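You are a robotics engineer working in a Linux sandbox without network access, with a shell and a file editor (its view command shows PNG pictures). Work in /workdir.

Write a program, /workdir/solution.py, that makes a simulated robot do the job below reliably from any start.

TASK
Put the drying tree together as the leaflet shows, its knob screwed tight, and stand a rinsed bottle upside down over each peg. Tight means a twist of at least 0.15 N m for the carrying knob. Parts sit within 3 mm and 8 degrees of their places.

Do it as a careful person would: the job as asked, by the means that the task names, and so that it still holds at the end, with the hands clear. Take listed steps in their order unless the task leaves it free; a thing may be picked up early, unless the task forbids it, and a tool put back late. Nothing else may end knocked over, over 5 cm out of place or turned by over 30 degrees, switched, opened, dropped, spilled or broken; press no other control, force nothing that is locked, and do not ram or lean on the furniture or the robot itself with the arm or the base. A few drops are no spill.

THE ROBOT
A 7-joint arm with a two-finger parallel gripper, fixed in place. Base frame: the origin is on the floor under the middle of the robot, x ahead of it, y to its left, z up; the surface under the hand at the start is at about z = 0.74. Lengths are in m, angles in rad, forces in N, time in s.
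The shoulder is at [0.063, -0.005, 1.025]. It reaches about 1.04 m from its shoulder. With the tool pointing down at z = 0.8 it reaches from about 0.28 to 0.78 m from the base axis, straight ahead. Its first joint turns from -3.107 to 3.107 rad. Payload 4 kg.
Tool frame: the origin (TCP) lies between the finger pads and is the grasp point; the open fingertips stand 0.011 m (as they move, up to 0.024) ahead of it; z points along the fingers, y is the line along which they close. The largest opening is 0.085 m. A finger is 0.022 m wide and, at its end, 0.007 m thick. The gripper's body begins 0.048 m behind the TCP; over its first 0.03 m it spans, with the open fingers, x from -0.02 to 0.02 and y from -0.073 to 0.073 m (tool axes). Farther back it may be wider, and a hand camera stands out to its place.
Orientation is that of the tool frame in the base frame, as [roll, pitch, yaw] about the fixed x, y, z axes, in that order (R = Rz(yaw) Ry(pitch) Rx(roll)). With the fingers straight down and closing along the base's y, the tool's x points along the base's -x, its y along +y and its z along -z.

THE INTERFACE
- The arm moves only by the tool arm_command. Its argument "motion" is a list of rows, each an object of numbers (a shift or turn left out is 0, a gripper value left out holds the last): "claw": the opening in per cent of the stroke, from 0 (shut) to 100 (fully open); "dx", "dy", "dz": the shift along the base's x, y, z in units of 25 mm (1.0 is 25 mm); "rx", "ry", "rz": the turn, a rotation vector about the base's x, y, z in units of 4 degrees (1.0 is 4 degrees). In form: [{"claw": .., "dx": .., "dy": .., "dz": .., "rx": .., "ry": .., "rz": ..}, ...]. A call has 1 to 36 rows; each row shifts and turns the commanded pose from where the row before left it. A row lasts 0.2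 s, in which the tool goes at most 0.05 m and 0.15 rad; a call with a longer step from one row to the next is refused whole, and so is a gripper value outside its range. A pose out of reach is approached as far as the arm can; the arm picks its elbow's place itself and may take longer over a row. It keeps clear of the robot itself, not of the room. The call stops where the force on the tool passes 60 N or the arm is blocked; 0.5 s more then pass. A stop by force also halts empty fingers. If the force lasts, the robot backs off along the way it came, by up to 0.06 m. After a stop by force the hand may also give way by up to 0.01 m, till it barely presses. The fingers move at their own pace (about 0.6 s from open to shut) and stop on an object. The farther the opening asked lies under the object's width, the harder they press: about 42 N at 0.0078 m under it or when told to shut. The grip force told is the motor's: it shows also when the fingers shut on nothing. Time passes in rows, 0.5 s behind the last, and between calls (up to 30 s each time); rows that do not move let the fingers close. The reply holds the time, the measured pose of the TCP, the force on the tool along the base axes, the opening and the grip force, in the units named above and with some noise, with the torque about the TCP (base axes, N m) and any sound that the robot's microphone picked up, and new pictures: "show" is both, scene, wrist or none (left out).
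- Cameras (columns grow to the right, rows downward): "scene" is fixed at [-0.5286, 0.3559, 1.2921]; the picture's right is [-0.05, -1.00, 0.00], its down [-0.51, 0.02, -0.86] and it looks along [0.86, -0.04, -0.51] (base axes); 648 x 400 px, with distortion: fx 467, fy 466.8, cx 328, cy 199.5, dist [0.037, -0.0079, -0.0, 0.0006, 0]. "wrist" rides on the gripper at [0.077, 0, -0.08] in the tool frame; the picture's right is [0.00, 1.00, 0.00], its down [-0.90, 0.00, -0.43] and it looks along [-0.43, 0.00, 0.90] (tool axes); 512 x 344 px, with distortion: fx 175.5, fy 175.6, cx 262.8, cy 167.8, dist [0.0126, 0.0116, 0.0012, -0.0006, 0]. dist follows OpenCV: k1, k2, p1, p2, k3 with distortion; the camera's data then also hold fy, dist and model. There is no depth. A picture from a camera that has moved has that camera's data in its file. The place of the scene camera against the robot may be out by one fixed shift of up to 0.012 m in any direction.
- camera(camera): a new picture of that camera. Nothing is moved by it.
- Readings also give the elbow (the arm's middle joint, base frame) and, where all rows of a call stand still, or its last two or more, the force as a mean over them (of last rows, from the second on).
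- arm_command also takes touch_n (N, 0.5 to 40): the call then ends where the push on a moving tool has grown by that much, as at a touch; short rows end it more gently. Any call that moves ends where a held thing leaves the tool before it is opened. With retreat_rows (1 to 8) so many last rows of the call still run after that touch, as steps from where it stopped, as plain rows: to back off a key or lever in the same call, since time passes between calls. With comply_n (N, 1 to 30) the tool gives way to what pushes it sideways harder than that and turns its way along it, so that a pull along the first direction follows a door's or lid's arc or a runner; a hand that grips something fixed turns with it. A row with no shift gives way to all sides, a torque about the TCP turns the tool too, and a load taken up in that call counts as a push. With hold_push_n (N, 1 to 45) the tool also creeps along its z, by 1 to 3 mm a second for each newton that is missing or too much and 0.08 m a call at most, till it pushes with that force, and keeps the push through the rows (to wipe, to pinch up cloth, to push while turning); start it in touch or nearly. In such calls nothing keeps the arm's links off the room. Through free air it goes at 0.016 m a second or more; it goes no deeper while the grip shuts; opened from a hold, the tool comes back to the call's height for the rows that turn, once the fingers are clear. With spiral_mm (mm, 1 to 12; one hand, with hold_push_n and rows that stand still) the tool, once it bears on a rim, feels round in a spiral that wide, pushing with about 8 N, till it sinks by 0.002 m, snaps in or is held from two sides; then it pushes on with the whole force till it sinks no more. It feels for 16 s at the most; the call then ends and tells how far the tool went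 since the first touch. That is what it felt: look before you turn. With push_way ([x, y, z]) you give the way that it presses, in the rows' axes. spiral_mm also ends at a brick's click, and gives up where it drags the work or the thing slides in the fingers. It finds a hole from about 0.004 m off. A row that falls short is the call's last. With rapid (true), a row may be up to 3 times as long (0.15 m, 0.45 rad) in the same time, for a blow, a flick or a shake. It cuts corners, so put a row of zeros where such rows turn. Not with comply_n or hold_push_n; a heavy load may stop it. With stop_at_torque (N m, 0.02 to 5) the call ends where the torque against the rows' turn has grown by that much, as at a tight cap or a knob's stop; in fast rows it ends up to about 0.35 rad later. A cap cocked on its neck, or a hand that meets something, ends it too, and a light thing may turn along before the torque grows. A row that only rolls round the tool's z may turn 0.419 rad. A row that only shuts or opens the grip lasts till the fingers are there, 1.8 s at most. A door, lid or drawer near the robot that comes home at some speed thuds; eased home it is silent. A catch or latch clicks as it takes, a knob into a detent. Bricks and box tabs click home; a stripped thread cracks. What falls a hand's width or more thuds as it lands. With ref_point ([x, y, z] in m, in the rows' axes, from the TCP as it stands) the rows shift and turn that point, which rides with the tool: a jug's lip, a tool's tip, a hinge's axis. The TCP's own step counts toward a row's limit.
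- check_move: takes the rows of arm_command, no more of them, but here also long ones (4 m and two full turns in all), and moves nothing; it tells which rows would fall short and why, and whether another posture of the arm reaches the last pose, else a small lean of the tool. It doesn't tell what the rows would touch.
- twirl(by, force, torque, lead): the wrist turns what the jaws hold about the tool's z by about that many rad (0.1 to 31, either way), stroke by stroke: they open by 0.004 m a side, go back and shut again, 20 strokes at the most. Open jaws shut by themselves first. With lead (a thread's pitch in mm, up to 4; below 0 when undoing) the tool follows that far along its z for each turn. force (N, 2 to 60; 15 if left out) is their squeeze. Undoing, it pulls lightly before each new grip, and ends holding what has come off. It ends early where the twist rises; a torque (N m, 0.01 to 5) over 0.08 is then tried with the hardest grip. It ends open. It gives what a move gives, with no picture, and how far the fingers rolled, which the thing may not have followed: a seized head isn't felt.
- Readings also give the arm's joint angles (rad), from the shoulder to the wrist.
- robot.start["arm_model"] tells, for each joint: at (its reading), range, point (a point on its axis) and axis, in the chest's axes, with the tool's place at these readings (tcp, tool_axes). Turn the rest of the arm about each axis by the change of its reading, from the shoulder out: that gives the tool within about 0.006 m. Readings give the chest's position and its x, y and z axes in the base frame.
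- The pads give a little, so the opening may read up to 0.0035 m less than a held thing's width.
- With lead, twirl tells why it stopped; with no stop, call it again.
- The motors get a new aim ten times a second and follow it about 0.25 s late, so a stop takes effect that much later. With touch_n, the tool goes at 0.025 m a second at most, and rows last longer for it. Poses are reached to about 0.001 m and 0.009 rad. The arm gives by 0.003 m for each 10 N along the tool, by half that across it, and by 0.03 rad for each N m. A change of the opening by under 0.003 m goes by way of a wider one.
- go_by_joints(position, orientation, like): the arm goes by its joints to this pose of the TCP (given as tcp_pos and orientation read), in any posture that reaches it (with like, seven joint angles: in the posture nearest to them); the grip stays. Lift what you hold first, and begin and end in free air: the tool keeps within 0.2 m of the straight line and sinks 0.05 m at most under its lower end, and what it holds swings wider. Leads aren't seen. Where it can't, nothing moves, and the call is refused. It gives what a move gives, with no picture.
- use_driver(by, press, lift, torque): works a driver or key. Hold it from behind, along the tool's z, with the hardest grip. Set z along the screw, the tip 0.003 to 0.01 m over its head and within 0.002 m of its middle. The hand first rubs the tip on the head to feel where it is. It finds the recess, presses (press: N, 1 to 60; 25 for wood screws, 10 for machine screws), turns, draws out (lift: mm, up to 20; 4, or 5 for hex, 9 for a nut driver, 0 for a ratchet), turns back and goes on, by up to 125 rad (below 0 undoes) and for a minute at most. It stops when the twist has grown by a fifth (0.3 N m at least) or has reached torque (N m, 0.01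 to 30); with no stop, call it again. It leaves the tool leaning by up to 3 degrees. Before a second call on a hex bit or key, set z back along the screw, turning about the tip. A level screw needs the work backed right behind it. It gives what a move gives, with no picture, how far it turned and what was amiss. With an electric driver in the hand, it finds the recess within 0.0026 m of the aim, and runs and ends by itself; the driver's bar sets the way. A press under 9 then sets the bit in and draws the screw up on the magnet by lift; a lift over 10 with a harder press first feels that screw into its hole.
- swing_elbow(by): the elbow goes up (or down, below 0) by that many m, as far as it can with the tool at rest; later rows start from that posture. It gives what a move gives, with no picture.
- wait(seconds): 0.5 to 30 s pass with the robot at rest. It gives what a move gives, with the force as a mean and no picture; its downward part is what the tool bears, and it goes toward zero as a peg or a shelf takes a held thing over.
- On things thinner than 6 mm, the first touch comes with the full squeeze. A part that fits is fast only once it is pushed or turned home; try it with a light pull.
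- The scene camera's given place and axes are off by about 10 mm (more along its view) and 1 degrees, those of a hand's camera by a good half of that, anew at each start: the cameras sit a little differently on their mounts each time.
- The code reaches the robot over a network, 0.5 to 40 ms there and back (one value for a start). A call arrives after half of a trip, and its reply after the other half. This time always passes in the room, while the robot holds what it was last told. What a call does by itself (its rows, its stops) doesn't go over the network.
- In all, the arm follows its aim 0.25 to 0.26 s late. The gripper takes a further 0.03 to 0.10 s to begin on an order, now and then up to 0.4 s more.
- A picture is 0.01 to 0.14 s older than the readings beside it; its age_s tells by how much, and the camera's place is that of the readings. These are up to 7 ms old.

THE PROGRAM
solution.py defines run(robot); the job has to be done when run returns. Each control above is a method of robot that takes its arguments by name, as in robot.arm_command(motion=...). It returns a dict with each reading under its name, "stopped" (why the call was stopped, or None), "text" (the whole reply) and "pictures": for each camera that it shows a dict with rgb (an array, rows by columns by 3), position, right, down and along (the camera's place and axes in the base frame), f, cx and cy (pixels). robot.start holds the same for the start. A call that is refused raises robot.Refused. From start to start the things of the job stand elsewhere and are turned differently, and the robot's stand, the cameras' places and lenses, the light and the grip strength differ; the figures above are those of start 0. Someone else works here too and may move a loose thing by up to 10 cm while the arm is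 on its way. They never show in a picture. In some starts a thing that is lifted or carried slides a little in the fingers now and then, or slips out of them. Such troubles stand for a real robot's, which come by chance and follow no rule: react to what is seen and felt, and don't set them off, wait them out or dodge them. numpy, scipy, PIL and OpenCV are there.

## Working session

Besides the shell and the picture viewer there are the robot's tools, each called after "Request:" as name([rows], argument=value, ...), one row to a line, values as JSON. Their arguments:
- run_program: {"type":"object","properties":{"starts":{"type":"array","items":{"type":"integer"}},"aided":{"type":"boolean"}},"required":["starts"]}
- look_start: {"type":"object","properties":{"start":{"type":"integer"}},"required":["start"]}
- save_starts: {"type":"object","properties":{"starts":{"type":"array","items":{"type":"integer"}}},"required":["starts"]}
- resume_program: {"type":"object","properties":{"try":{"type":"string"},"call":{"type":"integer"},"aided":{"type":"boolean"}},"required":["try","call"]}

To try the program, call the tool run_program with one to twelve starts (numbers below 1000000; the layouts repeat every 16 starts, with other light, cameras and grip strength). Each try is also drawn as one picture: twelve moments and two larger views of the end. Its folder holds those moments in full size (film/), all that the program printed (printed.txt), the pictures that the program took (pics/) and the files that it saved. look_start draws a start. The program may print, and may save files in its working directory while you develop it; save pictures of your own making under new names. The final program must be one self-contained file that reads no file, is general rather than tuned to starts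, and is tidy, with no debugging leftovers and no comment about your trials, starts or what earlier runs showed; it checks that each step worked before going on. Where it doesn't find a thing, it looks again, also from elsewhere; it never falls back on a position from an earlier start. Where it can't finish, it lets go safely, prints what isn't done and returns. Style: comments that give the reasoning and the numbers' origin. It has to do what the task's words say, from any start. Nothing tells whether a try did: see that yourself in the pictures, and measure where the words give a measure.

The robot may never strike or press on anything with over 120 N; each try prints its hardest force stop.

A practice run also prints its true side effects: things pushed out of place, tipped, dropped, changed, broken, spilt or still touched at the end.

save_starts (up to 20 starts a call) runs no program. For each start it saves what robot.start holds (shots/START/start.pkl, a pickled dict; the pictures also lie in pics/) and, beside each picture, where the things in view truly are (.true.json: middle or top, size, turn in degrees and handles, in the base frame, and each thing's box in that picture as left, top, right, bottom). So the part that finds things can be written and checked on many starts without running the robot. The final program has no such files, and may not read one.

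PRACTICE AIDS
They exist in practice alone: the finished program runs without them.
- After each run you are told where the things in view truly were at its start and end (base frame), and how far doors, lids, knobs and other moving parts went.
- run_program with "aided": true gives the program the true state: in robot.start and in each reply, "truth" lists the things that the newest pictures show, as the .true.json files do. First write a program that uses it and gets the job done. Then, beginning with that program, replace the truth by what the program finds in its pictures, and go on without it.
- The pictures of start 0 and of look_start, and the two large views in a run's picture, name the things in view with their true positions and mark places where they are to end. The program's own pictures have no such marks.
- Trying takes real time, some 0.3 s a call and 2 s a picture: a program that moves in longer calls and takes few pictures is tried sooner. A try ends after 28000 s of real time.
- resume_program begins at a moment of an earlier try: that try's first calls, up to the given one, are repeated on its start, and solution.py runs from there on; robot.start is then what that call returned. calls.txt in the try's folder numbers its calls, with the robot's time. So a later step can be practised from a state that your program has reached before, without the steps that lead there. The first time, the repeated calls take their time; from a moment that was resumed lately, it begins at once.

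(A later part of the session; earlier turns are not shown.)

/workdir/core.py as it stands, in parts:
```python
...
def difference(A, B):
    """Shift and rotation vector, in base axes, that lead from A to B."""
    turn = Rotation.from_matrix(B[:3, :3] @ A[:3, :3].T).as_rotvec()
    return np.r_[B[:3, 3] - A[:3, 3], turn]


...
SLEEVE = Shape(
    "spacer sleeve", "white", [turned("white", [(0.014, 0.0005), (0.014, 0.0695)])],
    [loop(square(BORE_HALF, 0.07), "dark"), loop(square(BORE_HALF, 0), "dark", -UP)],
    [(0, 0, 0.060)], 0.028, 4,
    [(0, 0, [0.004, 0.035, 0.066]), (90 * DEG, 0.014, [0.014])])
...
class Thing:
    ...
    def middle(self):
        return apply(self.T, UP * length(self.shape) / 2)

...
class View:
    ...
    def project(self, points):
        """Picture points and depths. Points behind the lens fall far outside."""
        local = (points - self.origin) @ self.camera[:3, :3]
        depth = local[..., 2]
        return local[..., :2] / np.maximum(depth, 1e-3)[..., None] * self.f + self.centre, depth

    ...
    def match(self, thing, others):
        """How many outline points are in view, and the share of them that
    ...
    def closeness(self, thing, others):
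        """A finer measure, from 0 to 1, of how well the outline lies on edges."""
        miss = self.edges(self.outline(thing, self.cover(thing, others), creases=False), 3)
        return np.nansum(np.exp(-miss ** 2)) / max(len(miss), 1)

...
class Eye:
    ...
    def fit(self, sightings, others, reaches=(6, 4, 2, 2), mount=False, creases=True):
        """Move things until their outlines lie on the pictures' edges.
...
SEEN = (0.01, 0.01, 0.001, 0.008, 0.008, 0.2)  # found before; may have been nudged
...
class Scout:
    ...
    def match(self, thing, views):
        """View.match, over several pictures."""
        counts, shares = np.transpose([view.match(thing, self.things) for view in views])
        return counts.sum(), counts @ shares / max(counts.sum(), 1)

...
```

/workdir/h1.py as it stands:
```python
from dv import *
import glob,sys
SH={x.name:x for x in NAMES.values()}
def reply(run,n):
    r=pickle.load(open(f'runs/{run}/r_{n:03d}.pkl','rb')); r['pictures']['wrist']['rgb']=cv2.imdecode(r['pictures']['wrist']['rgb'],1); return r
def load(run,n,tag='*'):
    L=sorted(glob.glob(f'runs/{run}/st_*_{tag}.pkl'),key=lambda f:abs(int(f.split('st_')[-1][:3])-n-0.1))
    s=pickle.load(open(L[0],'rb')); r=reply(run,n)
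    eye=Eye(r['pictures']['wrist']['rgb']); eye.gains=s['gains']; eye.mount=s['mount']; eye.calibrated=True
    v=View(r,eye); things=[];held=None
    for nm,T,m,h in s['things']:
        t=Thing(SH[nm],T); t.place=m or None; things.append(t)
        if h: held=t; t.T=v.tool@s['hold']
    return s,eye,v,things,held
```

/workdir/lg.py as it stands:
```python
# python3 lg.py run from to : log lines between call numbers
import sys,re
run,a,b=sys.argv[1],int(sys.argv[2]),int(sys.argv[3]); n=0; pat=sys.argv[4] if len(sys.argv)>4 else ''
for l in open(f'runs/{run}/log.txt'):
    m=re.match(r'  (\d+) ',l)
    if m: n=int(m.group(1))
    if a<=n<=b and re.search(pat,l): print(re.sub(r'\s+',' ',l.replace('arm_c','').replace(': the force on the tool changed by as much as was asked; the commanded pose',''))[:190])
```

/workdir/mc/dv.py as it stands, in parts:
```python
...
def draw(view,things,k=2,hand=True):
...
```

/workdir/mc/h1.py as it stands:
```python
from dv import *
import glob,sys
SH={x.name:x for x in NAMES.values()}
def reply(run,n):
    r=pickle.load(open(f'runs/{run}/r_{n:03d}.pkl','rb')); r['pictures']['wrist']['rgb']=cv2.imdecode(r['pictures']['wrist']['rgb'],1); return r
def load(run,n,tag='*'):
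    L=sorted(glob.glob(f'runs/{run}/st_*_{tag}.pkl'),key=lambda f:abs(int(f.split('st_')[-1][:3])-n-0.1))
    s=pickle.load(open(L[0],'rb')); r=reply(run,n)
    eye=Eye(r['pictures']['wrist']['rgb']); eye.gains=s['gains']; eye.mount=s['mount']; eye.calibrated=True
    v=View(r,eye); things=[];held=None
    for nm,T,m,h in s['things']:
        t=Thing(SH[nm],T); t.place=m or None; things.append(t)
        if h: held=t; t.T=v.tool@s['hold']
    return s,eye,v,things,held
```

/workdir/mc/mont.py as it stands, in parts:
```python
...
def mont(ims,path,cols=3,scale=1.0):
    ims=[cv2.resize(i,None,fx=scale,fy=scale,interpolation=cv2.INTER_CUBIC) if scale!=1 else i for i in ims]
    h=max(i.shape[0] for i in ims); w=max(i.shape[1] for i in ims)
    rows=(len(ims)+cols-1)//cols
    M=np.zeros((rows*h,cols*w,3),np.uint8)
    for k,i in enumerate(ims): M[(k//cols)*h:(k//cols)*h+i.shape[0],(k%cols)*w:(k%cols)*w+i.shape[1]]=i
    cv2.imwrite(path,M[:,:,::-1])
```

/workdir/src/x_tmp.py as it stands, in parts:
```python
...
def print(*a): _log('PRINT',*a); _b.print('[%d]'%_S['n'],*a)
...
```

Request:
run_program(starts=[0,1,2,3,4,5,6,7,8,9,10,11], aided=true)

```text
start 0: the program ran to its end; ended at 1071 s after 435 calls; force stops 0; side effects: none; picture: runs/014_start0/film.png
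truly, at the start (base frame, m): drip dish middle [0.311, 0.361, 0.821], turned -45.0 degrees; large peg star middle [0.203, 0.646, 0.771], turned -65.0 degrees; spacer sleeve middle [0.593, 0.169, 0.775], turned 123.0 degrees; small peg star middle [0.437, 0.526, 0.771], turned -61.0 degrees; rinsed bottle middle [-0.031, 0.601, 0.764], turned -46.0 degrees; rinsed bottle middle [0.011, 0.558, 0.764], turned -46.0 degrees; rinsed bottle middle [0.052, 0.515, 0.764], turned -46.0 degrees; rinsed bottle middle [0.094, 0.472, 0.764], turned -46.0 degrees; rinsed bottle middle [0.408, 0.157, 0.764], turned -36.0 degrees; rinsed bottle middle [0.457, 0.122, 0.764], turned -36.0 degrees; rinsed bottle middle [0.505, 0.086, 0.764], turned -36.0 degrees; rinsed bottle middle [0.553, 0.05, 0.764], turned -36.0 degrees; carrying knob middle [0.527, 0.267, 0.774], turned -148.0 degrees; drying tree leaflet middle [0.669, 0.308, 0.873], turned -45.0 degrees; bottle tray middle [0.481, 0.104, 0.747], turned -36.0 degrees
truly, at the end (base frame, m): drip dish middle [0.241, 0.35, 0.821], turned -43.0 degrees; large peg star middle [0.241, 0.35, 0.793], turned -42.0 degrees; spacer sleeve middle [0.241, 0.35, 0.827], turned -133.0 degrees; small peg star middle [0.24, 0.35, 0.893], turned -43.0 degrees; rinsed bottle middle [0.244, 0.265, 0.825], turned 39.0 degrees; rinsed bottle middle [0.155, 0.346, 0.825], turned -178.0 degrees; rinsed bottle middle [0.327, 0.356, 0.825], turned 31.0 degrees; rinsed bottle middle [0.27, 0.383, 0.925], turned 75.0 degrees; rinsed bottle middle [0.272, 0.321, 0.925], turned 14.0 degrees; rinsed bottle middle [0.207, 0.38, 0.925], turned -141.0 degrees; rinsed bottle middle [0.21, 0.319, 0.925], turned 32.0 degrees; rinsed bottle middle [0.236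, 0.435, 0.825], turned -119.0 degrees; carrying knob middle [0.241, 0.35, 0.921], turned -115.0 degrees; drying tree leaflet middle [0.669, 0.308, 0.873], turned -45.0 degrees; bottle tray middle [0.481, 0.104, 0.747], turned -36.0 degrees
[79] Trouble: the spacer sleeve slipped out of the fingers
[225] Trouble: the bottle slipped out of the fingers
real 1198s, sim 1071s, 435 calls
[435] The tree and all its bottles are up.

start 1: the program ran to its end; ended at 1173 s after 475 calls; force stops 0; side effects: none; picture: runs/014_start1/film.png
truly, at the start (base frame, m): drip dish middle [0.443, 0.279, 0.821], turned -51.0 degrees; large peg star middle [0.283, 0.683, 0.771], turned -132.0 degrees; spacer sleeve middle [0.67, 0.18, 0.775], turned 142.0 degrees; small peg star middle [0.429, 0.576, 0.771], turned -131.0 degrees; rinsed bottle middle [0.128, 0.565, 0.764], turned -44.0 degrees; rinsed bottle middle [0.171, 0.524, 0.764], turned -44.0 degrees; rinsed bottle middle [0.215, 0.483, 0.764], turned -44.0 degrees; rinsed bottle middle [0.258, 0.441, 0.764], turned -44.0 degrees; rinsed bottle middle [0.55, 0.101, 0.764], turned -44.0 degrees; rinsed bottle middle [0.593, 0.059, 0.764], turned -44.0 degrees; rinsed bottle middle [0.636, 0.017, 0.764], turned -44.0 degrees; rinsed bottle middle [0.679, -0.025, 0.764], turned -44.0 degrees; carrying knob middle [0.756, 0.052, 0.774], turned 53.0 degrees; bottle tray middle [0.193, 0.503, 0.747], turned -44.0 degrees
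truly, at the end (base frame, m): drip dish middle [0.443, 0.279, 0.821], turned -52.0 degrees; large peg star middle [0.442, 0.279, 0.793], turned -141.0 degrees; spacer sleeve middle [0.443, 0.278, 0.827], turned -140.0 degrees; small peg star middle [0.443, 0.278, 0.893], turned -142.0 degrees; rinsed bottle middle [0.526, 0.27, 0.825], turned 42.0 degrees; rinsed bottle middle [0.452, 0.364, 0.825], turned -125.0 degrees; rinsed bottle middle [0.409, 0.25, 0.925], turned -94.0 degrees; rinsed bottle middle [0.415, 0.311, 0.925], turned -117.0 degrees; rinsed bottle middle [0.471, 0.244, 0.925], turned 17.0 degrees; rinsed bottle middle [0.477, 0.305, 0.925], turned -23.0 degrees; rinsed bottle middle [0.434, 0.194, 0.825], turned 18.0 degrees; rinsed bottle middle [0.357, 0.288, 0.825], turned -106.0 degrees; carrying knob middle [0.443, 0.279, 0.921], turned -35.0 degrees; bottle tray middle [0.191, 0.505, 0.747], turned -43.0 degrees
[63] Trouble: the dish is no longer where it was
[136] Trouble: the carrying knob slipped out of the fingers
real 1276s, sim 1173s, 475 calls
[475] The tree and all its bottles are up.

start 2: the program ran to its end; ended at 1087 s after 448 calls; force stops 0; side effects: none; picture: runs/014_start2/film.png
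truly, at the start (base frame, m): drip dish middle [0.402, 0.081, 0.821], turned 174.0 degrees; large peg star middle [0.577, 0.461, 0.771], turned 156.0 degrees; spacer sleeve middle [0.581, 0.059, 0.775], turned -7.0 degrees; small peg star middle [0.619, 0.241, 0.771], turned 162.0 degrees; rinsed bottle middle [0.371, 0.469, 0.764], turned -87.0 degrees; rinsed bottle middle [0.375, 0.409, 0.764], turned -87.0 degrees; rinsed bottle middle [0.377, 0.349, 0.764], turned -87.0 degrees; rinsed bottle middle [0.38, 0.289, 0.764], turned -87.0 degrees; rinsed bottle middle [0.376, -0.157, 0.764], turned -72.0 degrees; rinsed bottle middle [0.394, -0.214, 0.764], turned -72.0 degrees; rinsed bottle middle [0.413, -0.271, 0.764], turned -72.0 degrees; rinsed bottle middle [0.431, -0.328, 0.764], turned -72.0 degrees; carrying knob middle [0.678, 0.12, 0.774], turned 165.0 degrees; drying tree leaflet middle [0.641, -0.205, 0.873], turned -90.0 degrees; bottle tray middle [0.404, -0.243, 0.747], turned -72.0 degrees
truly, at the end (base frame, m): drip dish middle [0.402, 0.081, 0.821], turned 174.0 degrees; large peg star middle [0.401, 0.081, 0.793], turned -6.0 degrees; spacer sleeve middle [0.402, 0.081, 0.827], turned -7.0 degrees; small peg star middle [0.401, 0.081, 0.893], turned 174.0 degrees; rinsed bottle middle [0.444, 0.077, 0.925], turned 18.0 degrees; rinsed bottle middle [0.334, 0.028, 0.825], turned -4.0 degrees; rinsed bottle middle [0.347, 0.147, 0.825], turned -147.0 degrees; rinsed bottle middle [0.357, 0.086, 0.925], turned -130.0 degrees; rinsed bottle middle [0.406, 0.125, 0.925], turned -151.0 degrees; rinsed bottle middle [0.397, 0.037, 0.925], turned 2.0 degrees; rinsed bottle middle [0.455, 0.014, 0.825], turned -4.0 degrees; rinsed bottle middle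 [0.468, 0.135, 0.825], turned -173.0 degrees; carrying knob middle [0.402, 0.081, 0.921], turned 104.0 degrees; drying tree leaflet middle [0.641, -0.205, 0.873], turned -90.0 degrees; bottle tray middle [0.404, -0.245, 0.747], turned -72.0 degrees
[45] Trouble: the large peg star slipped out of the fingers
[62] Trouble: the large peg star is no longer where it was
[124] Trouble: the small peg star slipped out of the fingers
[343] Trouble: the bottle slipped out of the fingers
real 1210s, sim 1086s, 448 calls
[448] The tree and all its bottles are up.

start 3: the program ran to its end; ended at 1095 s after 454 calls; force stops 0; side effects: none; picture: runs/014_start3/film.png
truly, at the start (base frame, m): drip dish middle [0.302, 0.338, 0.821], turned -44.0 degrees; large peg star middle [0.225, 0.753, 0.771], turned 129.0 degrees; spacer sleeve middle [0.475, 0.295, 0.775], turned -66.0 degrees; small peg star middle [0.377, 0.608, 0.771], turned -82.0 degrees; rinsed bottle middle [0.042, 0.59, 0.764], turned -46.0 degrees; rinsed bottle middle [0.084, 0.547, 0.764], turned -46.0 degrees; rinsed bottle middle [0.125, 0.503, 0.764], turned -46.0 degrees; rinsed bottle middle [0.167, 0.46, 0.764], turned -46.0 degrees; rinsed bottle middle [0.434, 0.193, 0.764], turned -47.0 degrees; rinsed bottle middle [0.474, 0.149, 0.764], turned -47.0 degrees; rinsed bottle middle [0.515, 0.105, 0.764], turned -47.0 degrees; rinsed bottle middle [0.556, 0.061, 0.764], turned -47.0 degrees; carrying knob middle [0.425, 0.48, 0.774], turned -155.0 degrees; bottle tray middle [0.495, 0.127, 0.747], turned -47.0 degrees; bottle tray middle [0.104, 0.525, 0.747], turned -46.0 degrees; drying tree leaflet middle [0.659, 0.308, 0.873], turned -45.0 degrees
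truly, at the end (base frame, m): drip dish middle [0.302, 0.338, 0.821], turned -44.0 degrees; large peg star middle [0.302, 0.338, 0.793], turned 45.0 degrees; spacer sleeve middle [0.303, 0.338, 0.827], turned -134.0 degrees; small peg star middle [0.303, 0.338, 0.893], turned -135.0 degrees; rinsed bottle middle [0.302, 0.254, 0.825], turned 24.0 degrees; rinsed bottle middle [0.304, 0.422, 0.825], turned -118.0 degrees; rinsed bottle middle [0.216, 0.338, 0.825], turned -125.0 degrees; rinsed bottle middle [0.273, 0.307, 0.925], turned 24.0 degrees; rinsed bottle middle [0.273, 0.367, 0.925], turned -145.0 degrees; rinsed bottle middle [0.336, 0.307, 0.925], turned 8.0 degrees; rinsed bottle middle [0.334, 0.369, 0.925], turned 44.0 degrees; rinsed bottle middle [0.388, 0.339, 0.825], turned 38.0 degrees; carrying knob middle [0.302, 0.338, 0.921], turned 175.0 degrees; bottle tray middle [0.494, 0.126, 0.747], turned -46.0 degrees; drying tree leaflet middle [0.659, 0.308, 0.873], turned -45.0 degrees
[70] Trouble: the spacer sleeve slipped out of the fingers
[104] Trouble: the spacer sleeve is no longer where it was
[113] Trouble: the spacer sleeve is no longer where it was
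[123] Trouble: the spacer sleeve is no longer where it was
[283] Trouble: the dish is no longer where it was
real 1199s, sim 1095s, 454 calls
[454] The tree and all its bottles are up.

start 4: the program ran to its end; ended at 1230 s after 471 calls; force stops 0; side effects: none; picture: runs/014_start4/film.png
truly, at the start (base frame, m): drip dish middle [0.4, 0.373, 0.821], turned -45.0 degrees; large peg star middle [0.289, 0.784, 0.771], turned -26.0 degrees; spacer sleeve middle [0.54, 0.507, 0.775], turned 125.0 degrees; small peg star middle [0.485, 0.629, 0.771], turned -2.0 degrees; rinsed bottle middle [0.114, 0.638, 0.764], turned -55.0 degrees; rinsed bottle middle [0.148, 0.589, 0.764], turned -55.0 degrees; rinsed bottle middle [0.183, 0.539, 0.764], turned -55.0 degrees; rinsed bottle middle [0.217, 0.49, 0.764], turned -55.0 degrees; rinsed bottle middle [0.528, 0.254, 0.764], turned -49.0 degrees; rinsed bottle middle [0.567, 0.208, 0.764], turned -49.0 degrees; rinsed bottle middle [0.607, 0.163, 0.764], turned -49.0 degrees; rinsed bottle middle [0.646, 0.117, 0.764], turned -49.0 degrees; carrying knob middle [0.744, 0.1, 0.774], turned -139.0 degrees; bottle tray middle [0.166, 0.564, 0.747], turned -55.0 degrees
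truly, at the end (base frame, m): drip dish middle [0.4, 0.373, 0.821], turned -45.0 degrees; large peg star middle [0.401, 0.373, 0.793], turned -135.0 degrees; spacer sleeve middle [0.4, 0.373, 0.827], turned 137.0 degrees; small peg star middle [0.401, 0.373, 0.893], turned -44.0 degrees; rinsed bottle middle [0.432, 0.344, 0.925], turned 7.0 degrees; rinsed bottle middle [0.4, 0.288, 0.825], turned 14.0 degrees; rinsed bottle middle [0.486, 0.374, 0.825], turned 28.0 degrees; rinsed bottle middle [0.431, 0.406, 0.925], turned -68.0 degrees; rinsed bottle middle [0.37, 0.403, 0.925], turned -112.0 degrees; rinsed bottle middle [0.368, 0.344, 0.925], turned -9.0 degrees; rinsed bottle middle [0.315, 0.374, 0.825], turned -123.0 degrees; rinsed bottle middle [0.4, 0.46, 0.825], turned -129.0 degrees; carrying knob middle [0.4, 0.373, 0.921], turned -106.0 degrees; bottle tray middle [0.166, 0.564, 0.747], turned -55.0 degrees
[113] Trouble: the carrying knob slipped out of the fingers
[211] Trouble: the bottle slipped out of the fingers
real 1323s, sim 1230s, 471 calls
[471] The tree and all its bottles are up.

start 5: the program ran to its end; ended at 1073 s after 447 calls; force stops 0; side effects: none; picture: runs/014_start5/film.png
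truly, at the start (base frame, m): drip dish middle [0.416, -0.015, 0.821], turned -92.0 degrees; large peg star middle [0.586, 0.366, 0.771], turned -93.0 degrees; spacer sleeve middle [0.605, -0.012, 0.775], turned -25.0 degrees; small peg star middle [0.652, 0.191, 0.771], turned 86.0 degrees; rinsed bottle middle [0.385, 0.401, 0.764], turned -100.0 degrees; rinsed bottle middle [0.375, 0.341, 0.764], turned -100.0 degrees; rinsed bottle middle [0.365, 0.282, 0.764], turned -100.0 degrees; rinsed bottle middle [0.355, 0.223, 0.764], turned -100.0 degrees; rinsed bottle middle [0.386, -0.19, 0.764], turned -88.0 degrees; rinsed bottle middle [0.389, -0.25, 0.764], turned -88.0 degrees; rinsed bottle middle [0.391, -0.31, 0.764], turned -88.0 degrees; rinsed bottle middle [0.393, -0.37, 0.764], turned -88.0 degrees; carrying knob middle [0.505, -0.25, 0.774], turned -80.0 degrees; bottle tray middle [0.37, 0.312, 0.747], turned -100.0 degrees; strainer cup middle [0.345, 0.605, 0.771], turned -90.0 degrees; tap spigot middle [0.41, 0.605, 0.774], turned -90.0 degrees
truly, at the end (base frame, m): drip dish middle [0.416, -0.015, 0.821], turned -92.0 degrees; large peg star middle [0.417, -0.016, 0.793], turned -91.0 degrees; spacer sleeve middle [0.417, -0.016, 0.827], turned -2.0 degrees; small peg star middle [0.416, -0.015, 0.893], turned -4.0 degrees; rinsed bottle middle [0.356, 0.047, 0.825], turned -164.0 degrees; rinsed bottle middle [0.356, -0.075, 0.825], turned 45.0 degrees; rinsed bottle middle [0.462, -0.017, 0.925], turned 36.0 degrees; rinsed bottle middle [0.415, -0.059, 0.925], turned -10.0 degrees; rinsed bottle middle [0.419, 0.031, 0.925], turned -169.0 degrees; rinsed bottle middle [0.373, -0.013, 0.925], turned -50.0 degrees; rinsed bottle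 middle [0.478, 0.043, 0.825], turned 176.0 degrees; rinsed bottle middle [0.475, -0.079, 0.825], turned -16.0 degrees; carrying knob middle [0.416, -0.015, 0.921], turned -108.0 degrees; bottle tray middle [0.37, 0.311, 0.747], turned -100.0 degrees; strainer cup middle [0.345, 0.605, 0.771], turned -90.0 degrees; tap spigot middle [0.41, 0.605, 0.774], turned -90.0 degrees
[41] Trouble: the dish is no longer where it was
[105] Trouble: the small peg star slipped out of the fingers
[255] Trouble: the bottle slipped out of the fingers
real 1227s, sim 1073s, 447 calls
[447] The tree and all its bottles are up.

start 6: the program ran to its end; ended at 1067 s after 443 calls; force stops 0; side effects: none; picture: runs/014_start6/film.png
truly, at the start (base frame, m): drip dish middle [0.346, 0.467, 0.821], turned -45.0 degrees; large peg star middle [0.294, 0.777, 0.771], turned -96.0 degrees; spacer sleeve middle [0.504, 0.39, 0.775], turned 72.0 degrees; small peg star middle [0.468, 0.651, 0.771], turned -64.0 degrees; rinsed bottle middle [0.064, 0.708, 0.764], turned -58.0 degrees; rinsed bottle middle [0.095, 0.657, 0.764], turned -58.0 degrees; rinsed bottle middle [0.127, 0.606, 0.764], turned -58.0 degrees; rinsed bottle middle [0.158, 0.555, 0.764], turned -58.0 degrees; rinsed bottle middle [0.431, 0.29, 0.764], turned -44.0 degrees; rinsed bottle middle [0.474, 0.248, 0.764], turned -44.0 degrees; rinsed bottle middle [0.517, 0.207, 0.764], turned -44.0 degrees; rinsed bottle middle [0.56, 0.165, 0.764], turned -44.0 degrees; carrying knob middle [0.656, 0.088, 0.774], turned -161.0 degrees; bottle tray middle [0.495, 0.228, 0.747], turned -44.0 degrees; drying tree leaflet middle [0.704, 0.414, 0.873], turned -45.0 degrees
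truly, at the end (base frame, m): drip dish middle [0.346, 0.467, 0.821], turned -45.0 degrees; large peg star middle [0.346, 0.466, 0.793], turned -45.0 degrees; spacer sleeve middle [0.346, 0.466, 0.827], turned -136.0 degrees; small peg star middle [0.346, 0.466, 0.893], turned -46.0 degrees; rinsed bottle middle [0.346, 0.552, 0.825], turned -131.0 degrees; rinsed bottle middle [0.347, 0.38, 0.825], turned -2.0 degrees; rinsed bottle middle [0.26, 0.466, 0.825], turned -106.0 degrees; rinsed bottle middle [0.432, 0.467, 0.825], turned 27.0 degrees; rinsed bottle middle [0.377, 0.496, 0.925], turned -39.0 degrees; rinsed bottle middle [0.376, 0.436, 0.925], turned 20.0 degrees; rinsed bottle middle [0.315, 0.497, 0.925], turned -115.0 degrees; rinsed bottle middle [0.315, 0.436, 0.925], turned 32.0 degrees; carrying knob middle [0.346, 0.467, 0.921], turned -96.0 degrees; bottle tray middle [0.494, 0.227, 0.747], turned -45.0 degrees; drying tree leaflet middle [0.704, 0.414, 0.873], turned -45.0 degrees
[65] Trouble: the spacer sleeve slipped out of the fingers
[310] Trouble: the bottle slipped out of the fingers
real 1207s, sim 1068s, 443 calls
[443] The tree and all its bottles are up.

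start 7: the program ran to its end; ended at 1122 s after 442 calls; force stops 0; side effects: none; picture: runs/014_start7/film.png
truly, at the start (base frame, m): drip dish middle [0.453, 0.361, 0.821], turned -45.0 degrees; large peg star middle [0.283, 0.715, 0.771], turned -144.0 degrees; spacer sleeve middle [0.726, -0.032, 0.775], turned -101.0 degrees; small peg star middle [0.477, 0.59, 0.771], turned 22.0 degrees; rinsed bottle middle [0.109, 0.611, 0.764], turned -46.0 degrees; rinsed bottle middle [0.151, 0.568, 0.764], turned -46.0 degrees; rinsed bottle middle [0.192, 0.524, 0.764], turned -46.0 degrees; rinsed bottle middle [0.234, 0.481, 0.764], turned -46.0 degrees; rinsed bottle middle [0.522, 0.187, 0.764], turned -47.0 degrees; rinsed bottle middle [0.563, 0.143, 0.764], turned -47.0 degrees; rinsed bottle middle [0.603, 0.099, 0.764], turned -47.0 degrees; rinsed bottle middle [0.644, 0.055, 0.764], turned -47.0 degrees; carrying knob middle [0.7, 0.189, 0.774], turned -1.0 degrees; bottle tray middle [0.172, 0.546, 0.747], turned -46.0 degrees; strainer cup middle [-0.042, 0.742, 0.771], turned -45.0 degrees; tap spigot middle [0.004, 0.788, 0.774], turned -45.0 degrees
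truly, at the end (base frame, m): drip dish middle [0.453, 0.361, 0.821], turned -45.0 degrees; large peg star middle [0.453, 0.361, 0.793], turned -135.0 degrees; spacer sleeve middle [0.453, 0.361, 0.827], turned -45.0 degrees; small peg star middle [0.452, 0.361, 0.893], turned 44.0 degrees; rinsed bottle middle [0.369, 0.36, 0.825], turned -112.0 degrees; rinsed bottle middle [0.455, 0.273, 0.825], turned -4.0 degrees; rinsed bottle middle [0.483, 0.393, 0.925], turned -40.0 degrees; rinsed bottle middle [0.484, 0.332, 0.925], turned 14.0 degrees; rinsed bottle middle [0.422, 0.393, 0.925], turned -98.0 degrees; rinsed bottle middle [0.421, 0.333, 0.925], turned -11.0 degrees; rinsed bottle middle [0.453, 0.447, 0.825], turned -118.0 degrees; carrying knob middle [0.453, 0.361, 0.921], turned -52.0 degrees; bottle tray middle [0.171, 0.546, 0.747], turned -46.0 degrees; strainer cup middle [-0.042, 0.742, 0.771], turned -45.0 degrees
[38] Trouble: the large peg star is no longer where it was
[129] Trouble: the carrying knob slipped out of the fingers
[369] Trouble: the dish is no longer where it was
real 1297s, sim 1122s, 442 calls
[442] The tree and all its bottles are up.

start 8: the program ran to its end; ended at 1098 s after 447 calls; force stops 0; side effects: none; picture: runs/014_start8/film.png
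truly, at the start (base frame, m): drip dish middle [0.317, 0.395, 0.821], turned -44.0 degrees; large peg star middle [0.189, 0.76, 0.771], turned -44.0 degrees; spacer sleeve middle [0.489, 0.332, 0.775], turned 81.0 degrees; small peg star middle [0.335, 0.661, 0.771], turned -19.0 degrees; rinsed bottle middle [0.041, 0.633, 0.764], turned -49.0 degrees; rinsed bottle middle [0.08, 0.587, 0.764], turned -49.0 degrees; rinsed bottle middle [0.119, 0.542, 0.764], turned -49.0 degrees; rinsed bottle middle [0.158, 0.496, 0.764], turned -49.0 degrees; rinsed bottle middle [0.408, 0.235, 0.764], turned -45.0 degrees; rinsed bottle middle [0.451, 0.192, 0.764], turned -45.0 degrees; rinsed bottle middle [0.493, 0.15, 0.764], turned -45.0 degrees; rinsed bottle middle [0.536, 0.108, 0.764], turned -45.0 degrees; carrying knob middle [0.4, 0.526, 0.774], turned 133.0 degrees; bottle tray middle [0.472, 0.171, 0.747], turned -45.0 degrees; drying tree leaflet middle [0.703, 0.342, 0.873], turned -44.0 degrees; bottle tray middle [0.099, 0.565, 0.747], turned -49.0 degrees
truly, at the end (base frame, m): drip dish middle [0.288, 0.386, 0.821], turned -44.0 degrees; large peg star middle [0.288, 0.386, 0.793], turned -44.0 degrees; spacer sleeve middle [0.288, 0.386, 0.827], turned 132.0 degrees; small peg star middle [0.288, 0.386, 0.893], turned -44.0 degrees; rinsed bottle middle [0.285, 0.472, 0.825], turned -122.0 degrees; rinsed bottle middle [0.29, 0.302, 0.825], turned 30.0 degrees; rinsed bottle middle [0.202, 0.384, 0.825], turned -127.0 degrees; rinsed bottle middle [0.374, 0.388, 0.825], turned 48.0 degrees; rinsed bottle middle [0.257, 0.416, 0.925], turned -135.0 degrees; rinsed bottle middle [0.319, 0.356, 0.925], turned 20.0 degrees; rinsed bottle middle [0.318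, 0.416, 0.925], turned 53.0 degrees; rinsed bottle middle [0.259, 0.353, 0.925], turned 39.0 degrees; carrying knob middle [0.288, 0.386, 0.921], turned 56.0 degrees; bottle tray middle [0.471, 0.172, 0.747], turned -45.0 degrees
[114] Trouble: the dish is no longer where it was
[174] Trouble: the bottle slipped out of the fingers
[288] Trouble: the bottle slipped out of the fingers
real 1239s, sim 1098s, 447 calls
[447] The tree and all its bottles are up.

start 9: the program ran to its end; ended at 999 s after 424 calls; force stops 0; side effects: none; picture: runs/014_start9/film.png
truly, at the start (base frame, m): drip dish middle [0.372, 0.28, 0.821], turned -44.0 degrees; large peg star middle [0.274, 0.641, 0.771], turned -147.0 degrees; spacer sleeve middle [0.53, 0.438, 0.775], turned -129.0 degrees; small peg star middle [0.447, 0.516, 0.771], turned -122.0 degrees; rinsed bottle middle [0.074, 0.543, 0.764], turned -44.0 degrees; rinsed bottle middle [0.117, 0.501, 0.764], turned -44.0 degrees; rinsed bottle middle [0.16, 0.46, 0.764], turned -44.0 degrees; rinsed bottle middle [0.203, 0.418, 0.764], turned -44.0 degrees; rinsed bottle middle [0.486, 0.092, 0.764], turned -38.0 degrees; rinsed bottle middle [0.533, 0.054, 0.764], turned -38.0 degrees; rinsed bottle middle [0.58, 0.017, 0.764], turned -38.0 degrees; rinsed bottle middle [0.627, -0.02, 0.764], turned -38.0 degrees; carrying knob middle [0.541, 0.217, 0.774], turned -52.0 degrees; bottle tray middle [0.557, 0.036, 0.747], turned -38.0 degrees; drying tree leaflet middle [0.739, 0.237, 0.873], turned -45.0 degrees
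truly, at the end (base frame, m): drip dish middle [0.373, 0.281, 0.821], turned -44.0 degrees; large peg star middle [0.373, 0.281, 0.793], turned 135.0 degrees; spacer sleeve middle [0.373, 0.28, 0.827], turned -44.0 degrees; small peg star middle [0.373, 0.281, 0.893], turned -134.0 degrees; rinsed bottle middle [0.289, 0.28, 0.825], turned -123.0 degrees; rinsed bottle middle [0.371, 0.368, 0.825], turned -126.0 degrees; rinsed bottle middle [0.404, 0.312, 0.925], turned -145.0 degrees; rinsed bottle middle [0.34, 0.312, 0.925], turned -109.0 degrees; rinsed bottle middle [0.404, 0.251, 0.925], turned 11.0 degrees; rinsed bottle middle [0.343, 0.249, 0.925], turned 17.0 degrees; rinsed bottle middle [0.373, 0.197, 0.825], turned 31.0 degrees; rinsed bottle middle [0.457, 0.282, 0.825], turned 31.0 degrees; carrying knob middle [0.373, 0.281, 0.921], turned -52.0 degrees; bottle tray middle [0.556, 0.036, 0.747], turned -38.0 degrees; drying tree leaflet middle [0.739, 0.237, 0.873], turned -45.0 degrees
[67] Trouble: the spacer sleeve slipped out of the fingers
[219] Trouble: the bottle is no longer where it was
real 1133s, sim 999s, 424 calls
[424] The tree and all its bottles are up.

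start 10: the program ran to its end; ended at 345 s after 147 calls; force stops 0; side effects: none; picture: runs/014_start10/film.png
truly, at the start (base frame, m): drip dish middle [0.315, 0.343, 0.821], turned -44.0 degrees; large peg star middle [0.172, 0.751, 0.771], turned 124.0 degrees; spacer sleeve middle [0.59, -0.035, 0.775], turned -145.0 degrees; small peg star middle [0.309, 0.628, 0.771], turned -53.0 degrees; rinsed bottle middle [-0.01, 0.641, 0.764], turned -56.0 degrees; rinsed bottle middle [0.024, 0.591, 0.764], turned -56.0 degrees; rinsed bottle middle [0.057, 0.542, 0.764], turned -56.0 degrees; rinsed bottle middle [0.091, 0.492, 0.764], turned -56.0 degrees; rinsed bottle middle [0.409, 0.182, 0.764], turned -45.0 degrees; rinsed bottle middle [0.451, 0.14, 0.764], turned -45.0 degrees; rinsed bottle middle [0.493, 0.098, 0.764], turned -45.0 degrees; rinsed bottle middle [0.536, 0.055, 0.764], turned -45.0 degrees; carrying knob middle [0.443, 0.484, 0.774], turned -91.0 degrees; bottle tray middle [0.041, 0.567, 0.747], turned -56.0 degrees
truly, at the end (base frame, m): drip dish middle [0.315, 0.343, 0.821], turned -44.0 degrees; large peg star middle [0.314, 0.343, 0.793], turned -132.0 degrees; spacer sleeve middle [0.315, 0.343, 0.827], turned -138.0 degrees; small peg star middle [0.315, 0.343, 0.893], turned -43.0 degrees; rinsed bottle middle [-0.01, 0.641, 0.764], turned -56.0 degrees; rinsed bottle middle [0.024, 0.591, 0.764], turned -56.0 degrees; rinsed bottle middle [0.057, 0.542, 0.764], turned -56.0 degrees; rinsed bottle middle [0.091, 0.492, 0.764], turned -56.0 degrees; rinsed bottle middle [0.409, 0.182, 0.764], turned -45.0 degrees; rinsed bottle middle [0.451, 0.14, 0.764], turned -45.0 degrees; rinsed bottle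 middle [0.493, 0.098, 0.764], turned -45.0 degrees; rinsed bottle middle [0.536, 0.055, 0.764], turned -45.0 degrees; carrying knob middle [0.431, 0.404, 0.753], turned 11.0 degrees; bottle tray middle [0.041, 0.567, 0.747], turned -56.0 degrees
[32] Trouble: the large peg star is no longer where it was
[132] Trouble: the carrying knob slipped out of the fingers
[144] Trouble: no carrying knob that can be gripped was found
[144] Trouble: no carrying knob that can be gripped was found
[144] Trouble: no carrying knob that can be gripped was found
[144] Trouble: no carrying knob that can be gripped was found
[144] Trouble: no carrying knob that can be gripped was found
[144] Trouble: no carrying knob that can be gripped was found
[144] Trouble: no carrying knob that can be gripped was found
[144] Trouble: no carrying knob that can be gripped was found
[144] Trouble: no carrying knob that can be gripped was found
real 523s, sim 345s, 147 calls
[147] Not done: 8 x bottle not in place; 1 x carrying knob not in place; knob not tight

start 11: the program ran to its end; ended at 1421 s after 639 calls; force stops 0; side effects: none; picture: runs/014_start11/film.png
truly, at the start (base frame, m): drip dish middle [0.431, 0.361, 0.821], turned -44.0 degrees; large peg star middle [0.326, 0.759, 0.771], turned 163.0 degrees; spacer sleeve middle [0.584, 0.443, 0.775], turned 26.0 degrees; small peg star middle [0.502, 0.604, 0.771], turned -127.0 degrees; rinsed bottle middle [0.124, 0.631, 0.764], turned -36.0 degrees; rinsed bottle middle [0.173, 0.596, 0.764], turned -36.0 degrees; rinsed bottle middle [0.222, 0.561, 0.764], turned -36.0 degrees; rinsed bottle middle [0.27, 0.526, 0.764], turned -36.0 degrees; rinsed bottle middle [0.545, 0.155, 0.764], turned -44.0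 degrees; rinsed bottle middle [0.588, 0.114, 0.764], turned -44.0 degrees; rinsed bottle middle [0.631, 0.072, 0.764], turned -44.0 degrees; rinsed bottle middle [0.674, 0.03, 0.764], turned -44.0 degrees; carrying knob middle [0.708, 0.162, 0.774], turned 43.0 degrees; bottle tray middle [0.197, 0.578, 0.747], turned -36.0 degrees
truly, at the end (base frame, m): drip dish middle [0.431, 0.361, 0.821], turned -44.0 degrees; large peg star middle [0.431, 0.361, 0.793], turned 45.0 degrees; spacer sleeve middle [0.431, 0.361, 0.827], turned 47.0 degrees; small peg star middle [0.431, 0.361, 0.893], turned -135.0 degrees; rinsed bottle middle [0.344, 0.36, 0.825], turned -99.0 degrees; rinsed bottle middle [0.432, 0.274, 0.825], turned -1.0 degrees; rinsed bottle middle [0.43, 0.446, 0.825], turned -104.0 degrees; rinsed bottle middle [0.4, 0.392, 0.925], turned -89.0 degrees; rinsed bottle middle [0.461, 0.33, 0.925], turned 21.0 degrees; rinsed bottle middle [0.462, 0.391, 0.925], turned -31.0 degrees; rinsed bottle middle [0.399, 0.329, 0.925], turned 14.0 degrees; rinsed bottle middle [0.517, 0.362, 0.825], turned 31.0 degrees; carrying knob middle [0.431, 0.361, 0.921], turned -85.0 degrees; bottle tray middle [0.197, 0.578, 0.747], turned -36.0 degrees
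[66] Trouble: the spacer sleeve slipped out of the fingers
[167] Trouble: the carrying knob slipped out of the fingers
[228] Trouble: the carrying knob caught 9 mm over its seat
[277] Trouble: the carrying knob caught 9 mm over its seat
[326] Trouble: the carrying knob caught 8 mm over its seat
[367] Trouble: the carrying knob is no longer where it was
real 1563s, sim 1421s, 639 calls
[639] The tree and all its bottles are up.
```

```bash
cd /workdir && python3 lg.py 014_start3 66 140 'TAKE|TRACK|SETTLE|SHIFT|SET|PRINT|RECOV|SEARCH|DROP|SEEM|HELD' ; echo; python3 lg.py 014_start10 125 147 'TAKE|TRACK|SETTLE|SHIFT|SET|PRINT|RECOV|SEARCH|DROP|SEEM|HELD|pic' | head -30; echo;  python3 lg.py 014_start11 160 400 'TAKE|TRACK|SETTLE|SHIFT|SET|PRINT|RECOV|SEARCH|DROP|SEEM|PUT'
```

```text
PRINT Trouble: the spacer sleeve slipped out of the fingers 
RECOVER [301.7 338.6 971.7] 
 TRACK spacer [-205.1 87.9 73.1] lean 0.0/90 yaw 3.6 16/0.00 20/0.20 17/0.12 off [0.2 0.1 0. ] 
SEARCH missing [] 
SHIFT spacer sleeve 
TAKE spacer sleeve [507. 251.4 754.3] lean 90 real 283s 
 TRACK spacer [-0.1 -0.2 0.2] lean 90.1/90 yaw 9.5 101/0.98 
 SETTLE spacer [-0.1 -0.1 0.1] lean 90.0/90 yaw -0.1 101/0.98 
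 SEEMING [-0.3 0. -0.2 -0.5 0.3 -0. ] 0.90 
SET DOWN 1 
TAKE spacer sleeve [ 64.2 734.6 775.7] lean 0 real 330s 
 TRACK spacer [ 0.2 -0.4 0.7] lean 0.2/0 yaw 35.0 54/0.69 
PRINT Trouble: the spacer sleeve is no longer where it was 
RECOVER [ 64.2 734.6 775.7] 
SEARCH missing [] 
TAKE spacer sleeve [ 64.1 735.6 775. ] lean 0 real 357s 
 TRACK spacer [ 0.1 0.6 -0. ] lean 0.0/0 yaw -25.0 54/0.81 
PRINT Trouble: the spacer sleeve is no longer where it was 
RECOVER [ 64.1 735.6 775. ] 
SEARCH missing [] 
TAKE spacer sleeve [ 64.2 735.5 775. ] lean 0 real 385s 
 TRACK spacer [ 0.2 0.5 -0. ] lean 0.0/0 yaw -25.0 54/0.81 
PRINT Trouble: the spacer sleeve is no longer where it was 
RECOVER [ 64.2 735.5 775. ] 
SEARCH missing [] 
TAKE spacer sleeve [ 64.1 735.4 775. ] lean 0 real 412s 
 TRACK spacer [ 0.3 0.4 -0.2] lean 0.1/0 yaw -25.0 54/0.70 
 SETTLE spacer [ 0.2 0.5 -0. ] lean 0.0/0 yaw -25.0 54/0.70 
 SEEMING [ 0.2 0. -0.2 0.1 0.1 -0.7] 0.70 

 125 258s pic d [ 0. -0.1 0. ] z67.9 F [0.17, 0.04, -0.1] w25.7 
 SEEMING [-0. 0.3 -0.7 -0.1 -0.6 -0. ] 0.95 
DROPPED carrying knob [441.8 483.1 774.9] 
PRINT Trouble: the carrying knob slipped out of the fingers 
RECOVER [315. 342.5 971.2] 
 134 273s pic d [0.1 0. 0.2] z280.3 F [-0.11, 0.01, -0.02] w0.0 
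 136 280s pic d [0. 0. 0.] z280.0 F [0.03, -0.01, -0.21] w0.0 
 138 288s pic d [ 0. 0. -0.1] z279.8 F [0.16, -0.03, 0.17] w0.0 
 TRACK carryi [-116.1 -61.3 175. ] lean 0.0/90 49/0.00 50/0.00 50/0.00 off [-0.2 -0.1 -0. ] 
 140 300s pic d [0. 0. 0.] z280.2 F [0.01, 0.07, 0.07] w0.0 
 142 306s pic d [ 0.1 0. -0.2] z279.8 F [0.14, 0.08, 0.22] w0.0 
 144 310s pic d [ 0.3 -0.2 0.2] z279.9 F [0.04, -0.03, -0.31] w0.0 
SEARCH missing [] 
SHIFT carrying knob 
PRINT Trouble: no carrying knob that can be gripped was found 
SHIFT carrying knob 
PRINT Trouble: no carrying knob that can be gripped was found 
SHIFT carrying knob 
PRINT Trouble: no carrying knob that can be gripped was found 
SHIFT carrying knob 
PRINT Trouble: no carrying knob that can be gripped was found 
SHIFT carrying knob 
PRINT Trouble: no carrying knob that can be gripped was found 
SHIFT carrying knob 
PRINT Trouble: no carrying knob that can be gripped was found 
SHIFT carrying knob 
PRINT Trouble: no carrying knob that can be gripped was found 
SHIFT carrying knob 
PRINT Trouble: no carrying knob that can be gripped was found 
SHIFT carrying knob 

 SEEMING [ 0.8 0.2 -1.7 0. -0.8 0. ] 0.93 
DROPPED carrying knob [707.7 162.2 776. ] 
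PUT at [ 0. 0. 154.] slant 0 camz -0.00 
PRINT Trouble: the carrying knob slipped out of the fingers 
RECOVER [431.2 360.5 971.1] 
 TRACK carryi [-116.3 82.2 174.9] lean 0.0/90 48/0.00 47/0.00 48/0.00 off [-0.2 -0.4 0. ] 
SEARCH missing [] 
TAKE carrying knob [545.9 277.2 753.4] lean 90 real 526s 
 TRACK carryi [-0.8 -0.5 0.1] lean 90.0/90 79/1.00 
 SETTLE carryi [-0.7 -0.5 -0.2] lean 90.0/90 79/1.00 
 SEEMING [-0.7 0.4 0.3 -0.1 -3.1 0.1] 0.79 
PUT at [ 0. 0. 154.] slant 55 camz -0.82 
PRINT Trouble: the carrying knob caught 9 mm over its seat 
PUT at [ 0. 0. 154.] slant 55 camz -0.82 
PRINT Trouble: the carrying knob caught 9 mm over its seat 
PUT at [ 0. 0. 154.] slant 55 camz -0.82 
PRINT Trouble: the carrying knob caught 8 mm over its seat 
SET DOWN 0 
SHIFT carrying knob 
TAKE carrying knob [546.2 277.5 752.1] lean 90 real 874s 
 TRACK carryi [ 0.1 -1.5 -1. ] lean 90.0/90 89/1.00 
 SETTLE carryi [ 0.2 -1.4 -0.3] lean 90.0/90 89/1.00 
 SEEMING [ 0.5 0.2 -0.3 0. 3.7 -0.2] 0.94 
SET DOWN 1 
TAKE carrying knob [664.9 225.7 752.6] lean 90 real 900s 
 TRACK carryi [-22.1 -0.5 -0.4] lean 89.9/90 86/0.14 
PRINT Trouble: the carrying knob is no longer where it was 
RECOVER [664.9 225.7 752.6] 
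SEARCH missing [] 
TAKE carrying knob [686.6 225.5 753.1] lean 90 real 921s 
 TRACK carryi [-0.6 -1.1 0.4] lean 89.9/90 86/1.00 
 SETTLE carryi [-0.6 -1.1 0.3] lean 90.0/90 86/1.00 
 SEEMING [ 0. 0.3 -0. -0. -0. 0.2] 0.87 
PUT at [ 0. 0. 154.] slant 80 camz -0.98 
 TRACK carryi [-1.1 -0.8 -0.9] lean 0.3/0 148/1.00 off [-0.7 -0.4 0.1] 
```

```bash
cd /workdir && python3 - <<'E'
from h1 import *
ims=[]
for run,ns in (('014_start10',None),('014_start3',None)):
    L=sorted(int(f[-7:-4]) for f in glob.glob(f'runs/{run}/r_*.pkl'))
    ns=[n for n in L if (133<=n<=144 if '10' in run[4:] else 95<=n<=113)]
    print(run,ns)
    for n in ns[-3:] if '10' in run[4:] else [ns[1],ns[-2],ns[-1]]:
        s,eye,v,things,held=load(run,n,'pick'); ims.append(draw(v,things,k=1,hand=False))
mont(ims,'v/m1.png',3)
E
```

```text
014_start10 [134, 136, 138, 140, 142, 144]
014_start3 [104, 106, 108, 110, 113]
```

View /workdir/v/m1.png

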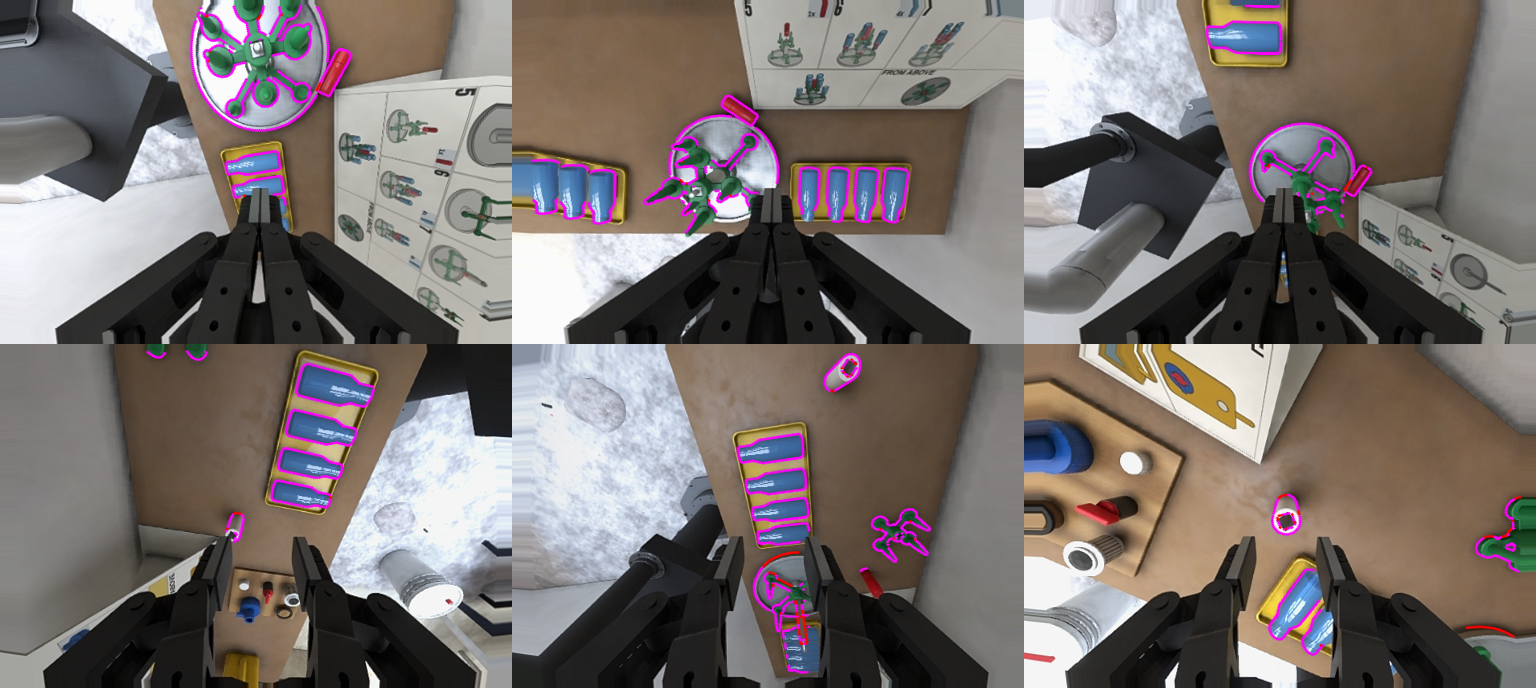

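```bash
cd /workdir && python3 - <<'E'
from h1 import *
run='014_start3'; ims=[]
for n in (104,113,123):
    s,eye,v,things,held=load(run,n,'track'); t=[t for t in things if t.shape is SLEEVE][0]; T0=t.T
    def crop():
        q=v.project(t.middle())[0]; im=draw(v,[t],k=5,hand=False); return cv2.getRectSubPix(im,(300,300),tuple(map(float,q*5)))
    ims.append(crop()); print(n,v.match(t,things),v.closeness(t,things))
    for re in ((10,6,3,2),(6,3,2),(3,2,2)):
        t.T=T0; eye.fit([(t,[v],SEEN)],things,re,creases=False); print('  ',re,difference(T0,t.T)*1e3,v.match(t,things),v.closeness(t,things)); ims.append(crop())
mont(ims,'v/m1.png',4)
E
```

```text
104 (54, 0.6851851851851852) 0.6583846540824354
   (10, 6, 3, 2) [-1.03  5.73 -0.15 -1.02  0.37 -0.02] (53, 0.2641509433962264) 0.2941838217148182
   (6, 3, 2) [ 0.05  0.89 -0.21 -1.81 -2.16 -0.  ] (53, 0.660377358490566) 0.8035684919249351
   (3, 2, 2) [ 0.04  0.88 -0.22 -1.85 -2.11 -0.  ] (53, 0.660377358490566) 0.8036822513193418
113 (54, 0.8148148148148148) 0.8041914817047664
   (10, 6, 3, 2) [-0.02  2.98 -0.16 -0.54  0.64 -0.02] (53, 0.41509433962264153) 0.3145774785060333
   (6, 3, 2) [-0.15 -0.51 -0.12 -0.93 -0.73  0.  ] (54, 0.8333333333333334) 0.8656888322423375
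   (3, 2, 2) [-0.14 -0.47 -0.11 -0.67 -0.76  0.  ] (54, 0.8148148148148148) 0.8648431539717847
123 (54, 0.8148148148148148) 0.841112383751068
   (10, 6, 3, 2) [-0.    5.02 -0.12 -0.87  0.57 -0.02] (53, 0.37735849056603776) 0.2759064614331502
   (6, 3, 2) [ 0.04 -0.13 -0.2  -0.89 -0.3   0.  ] (54, 0.7962962962962963) 0.8473521683682328
   (3, 2, 2) [ 0.03 -0.13 -0.2  -0.89 -0.27  0.  ] (54, 0.7962962962962963) 0.8474595911094761
```

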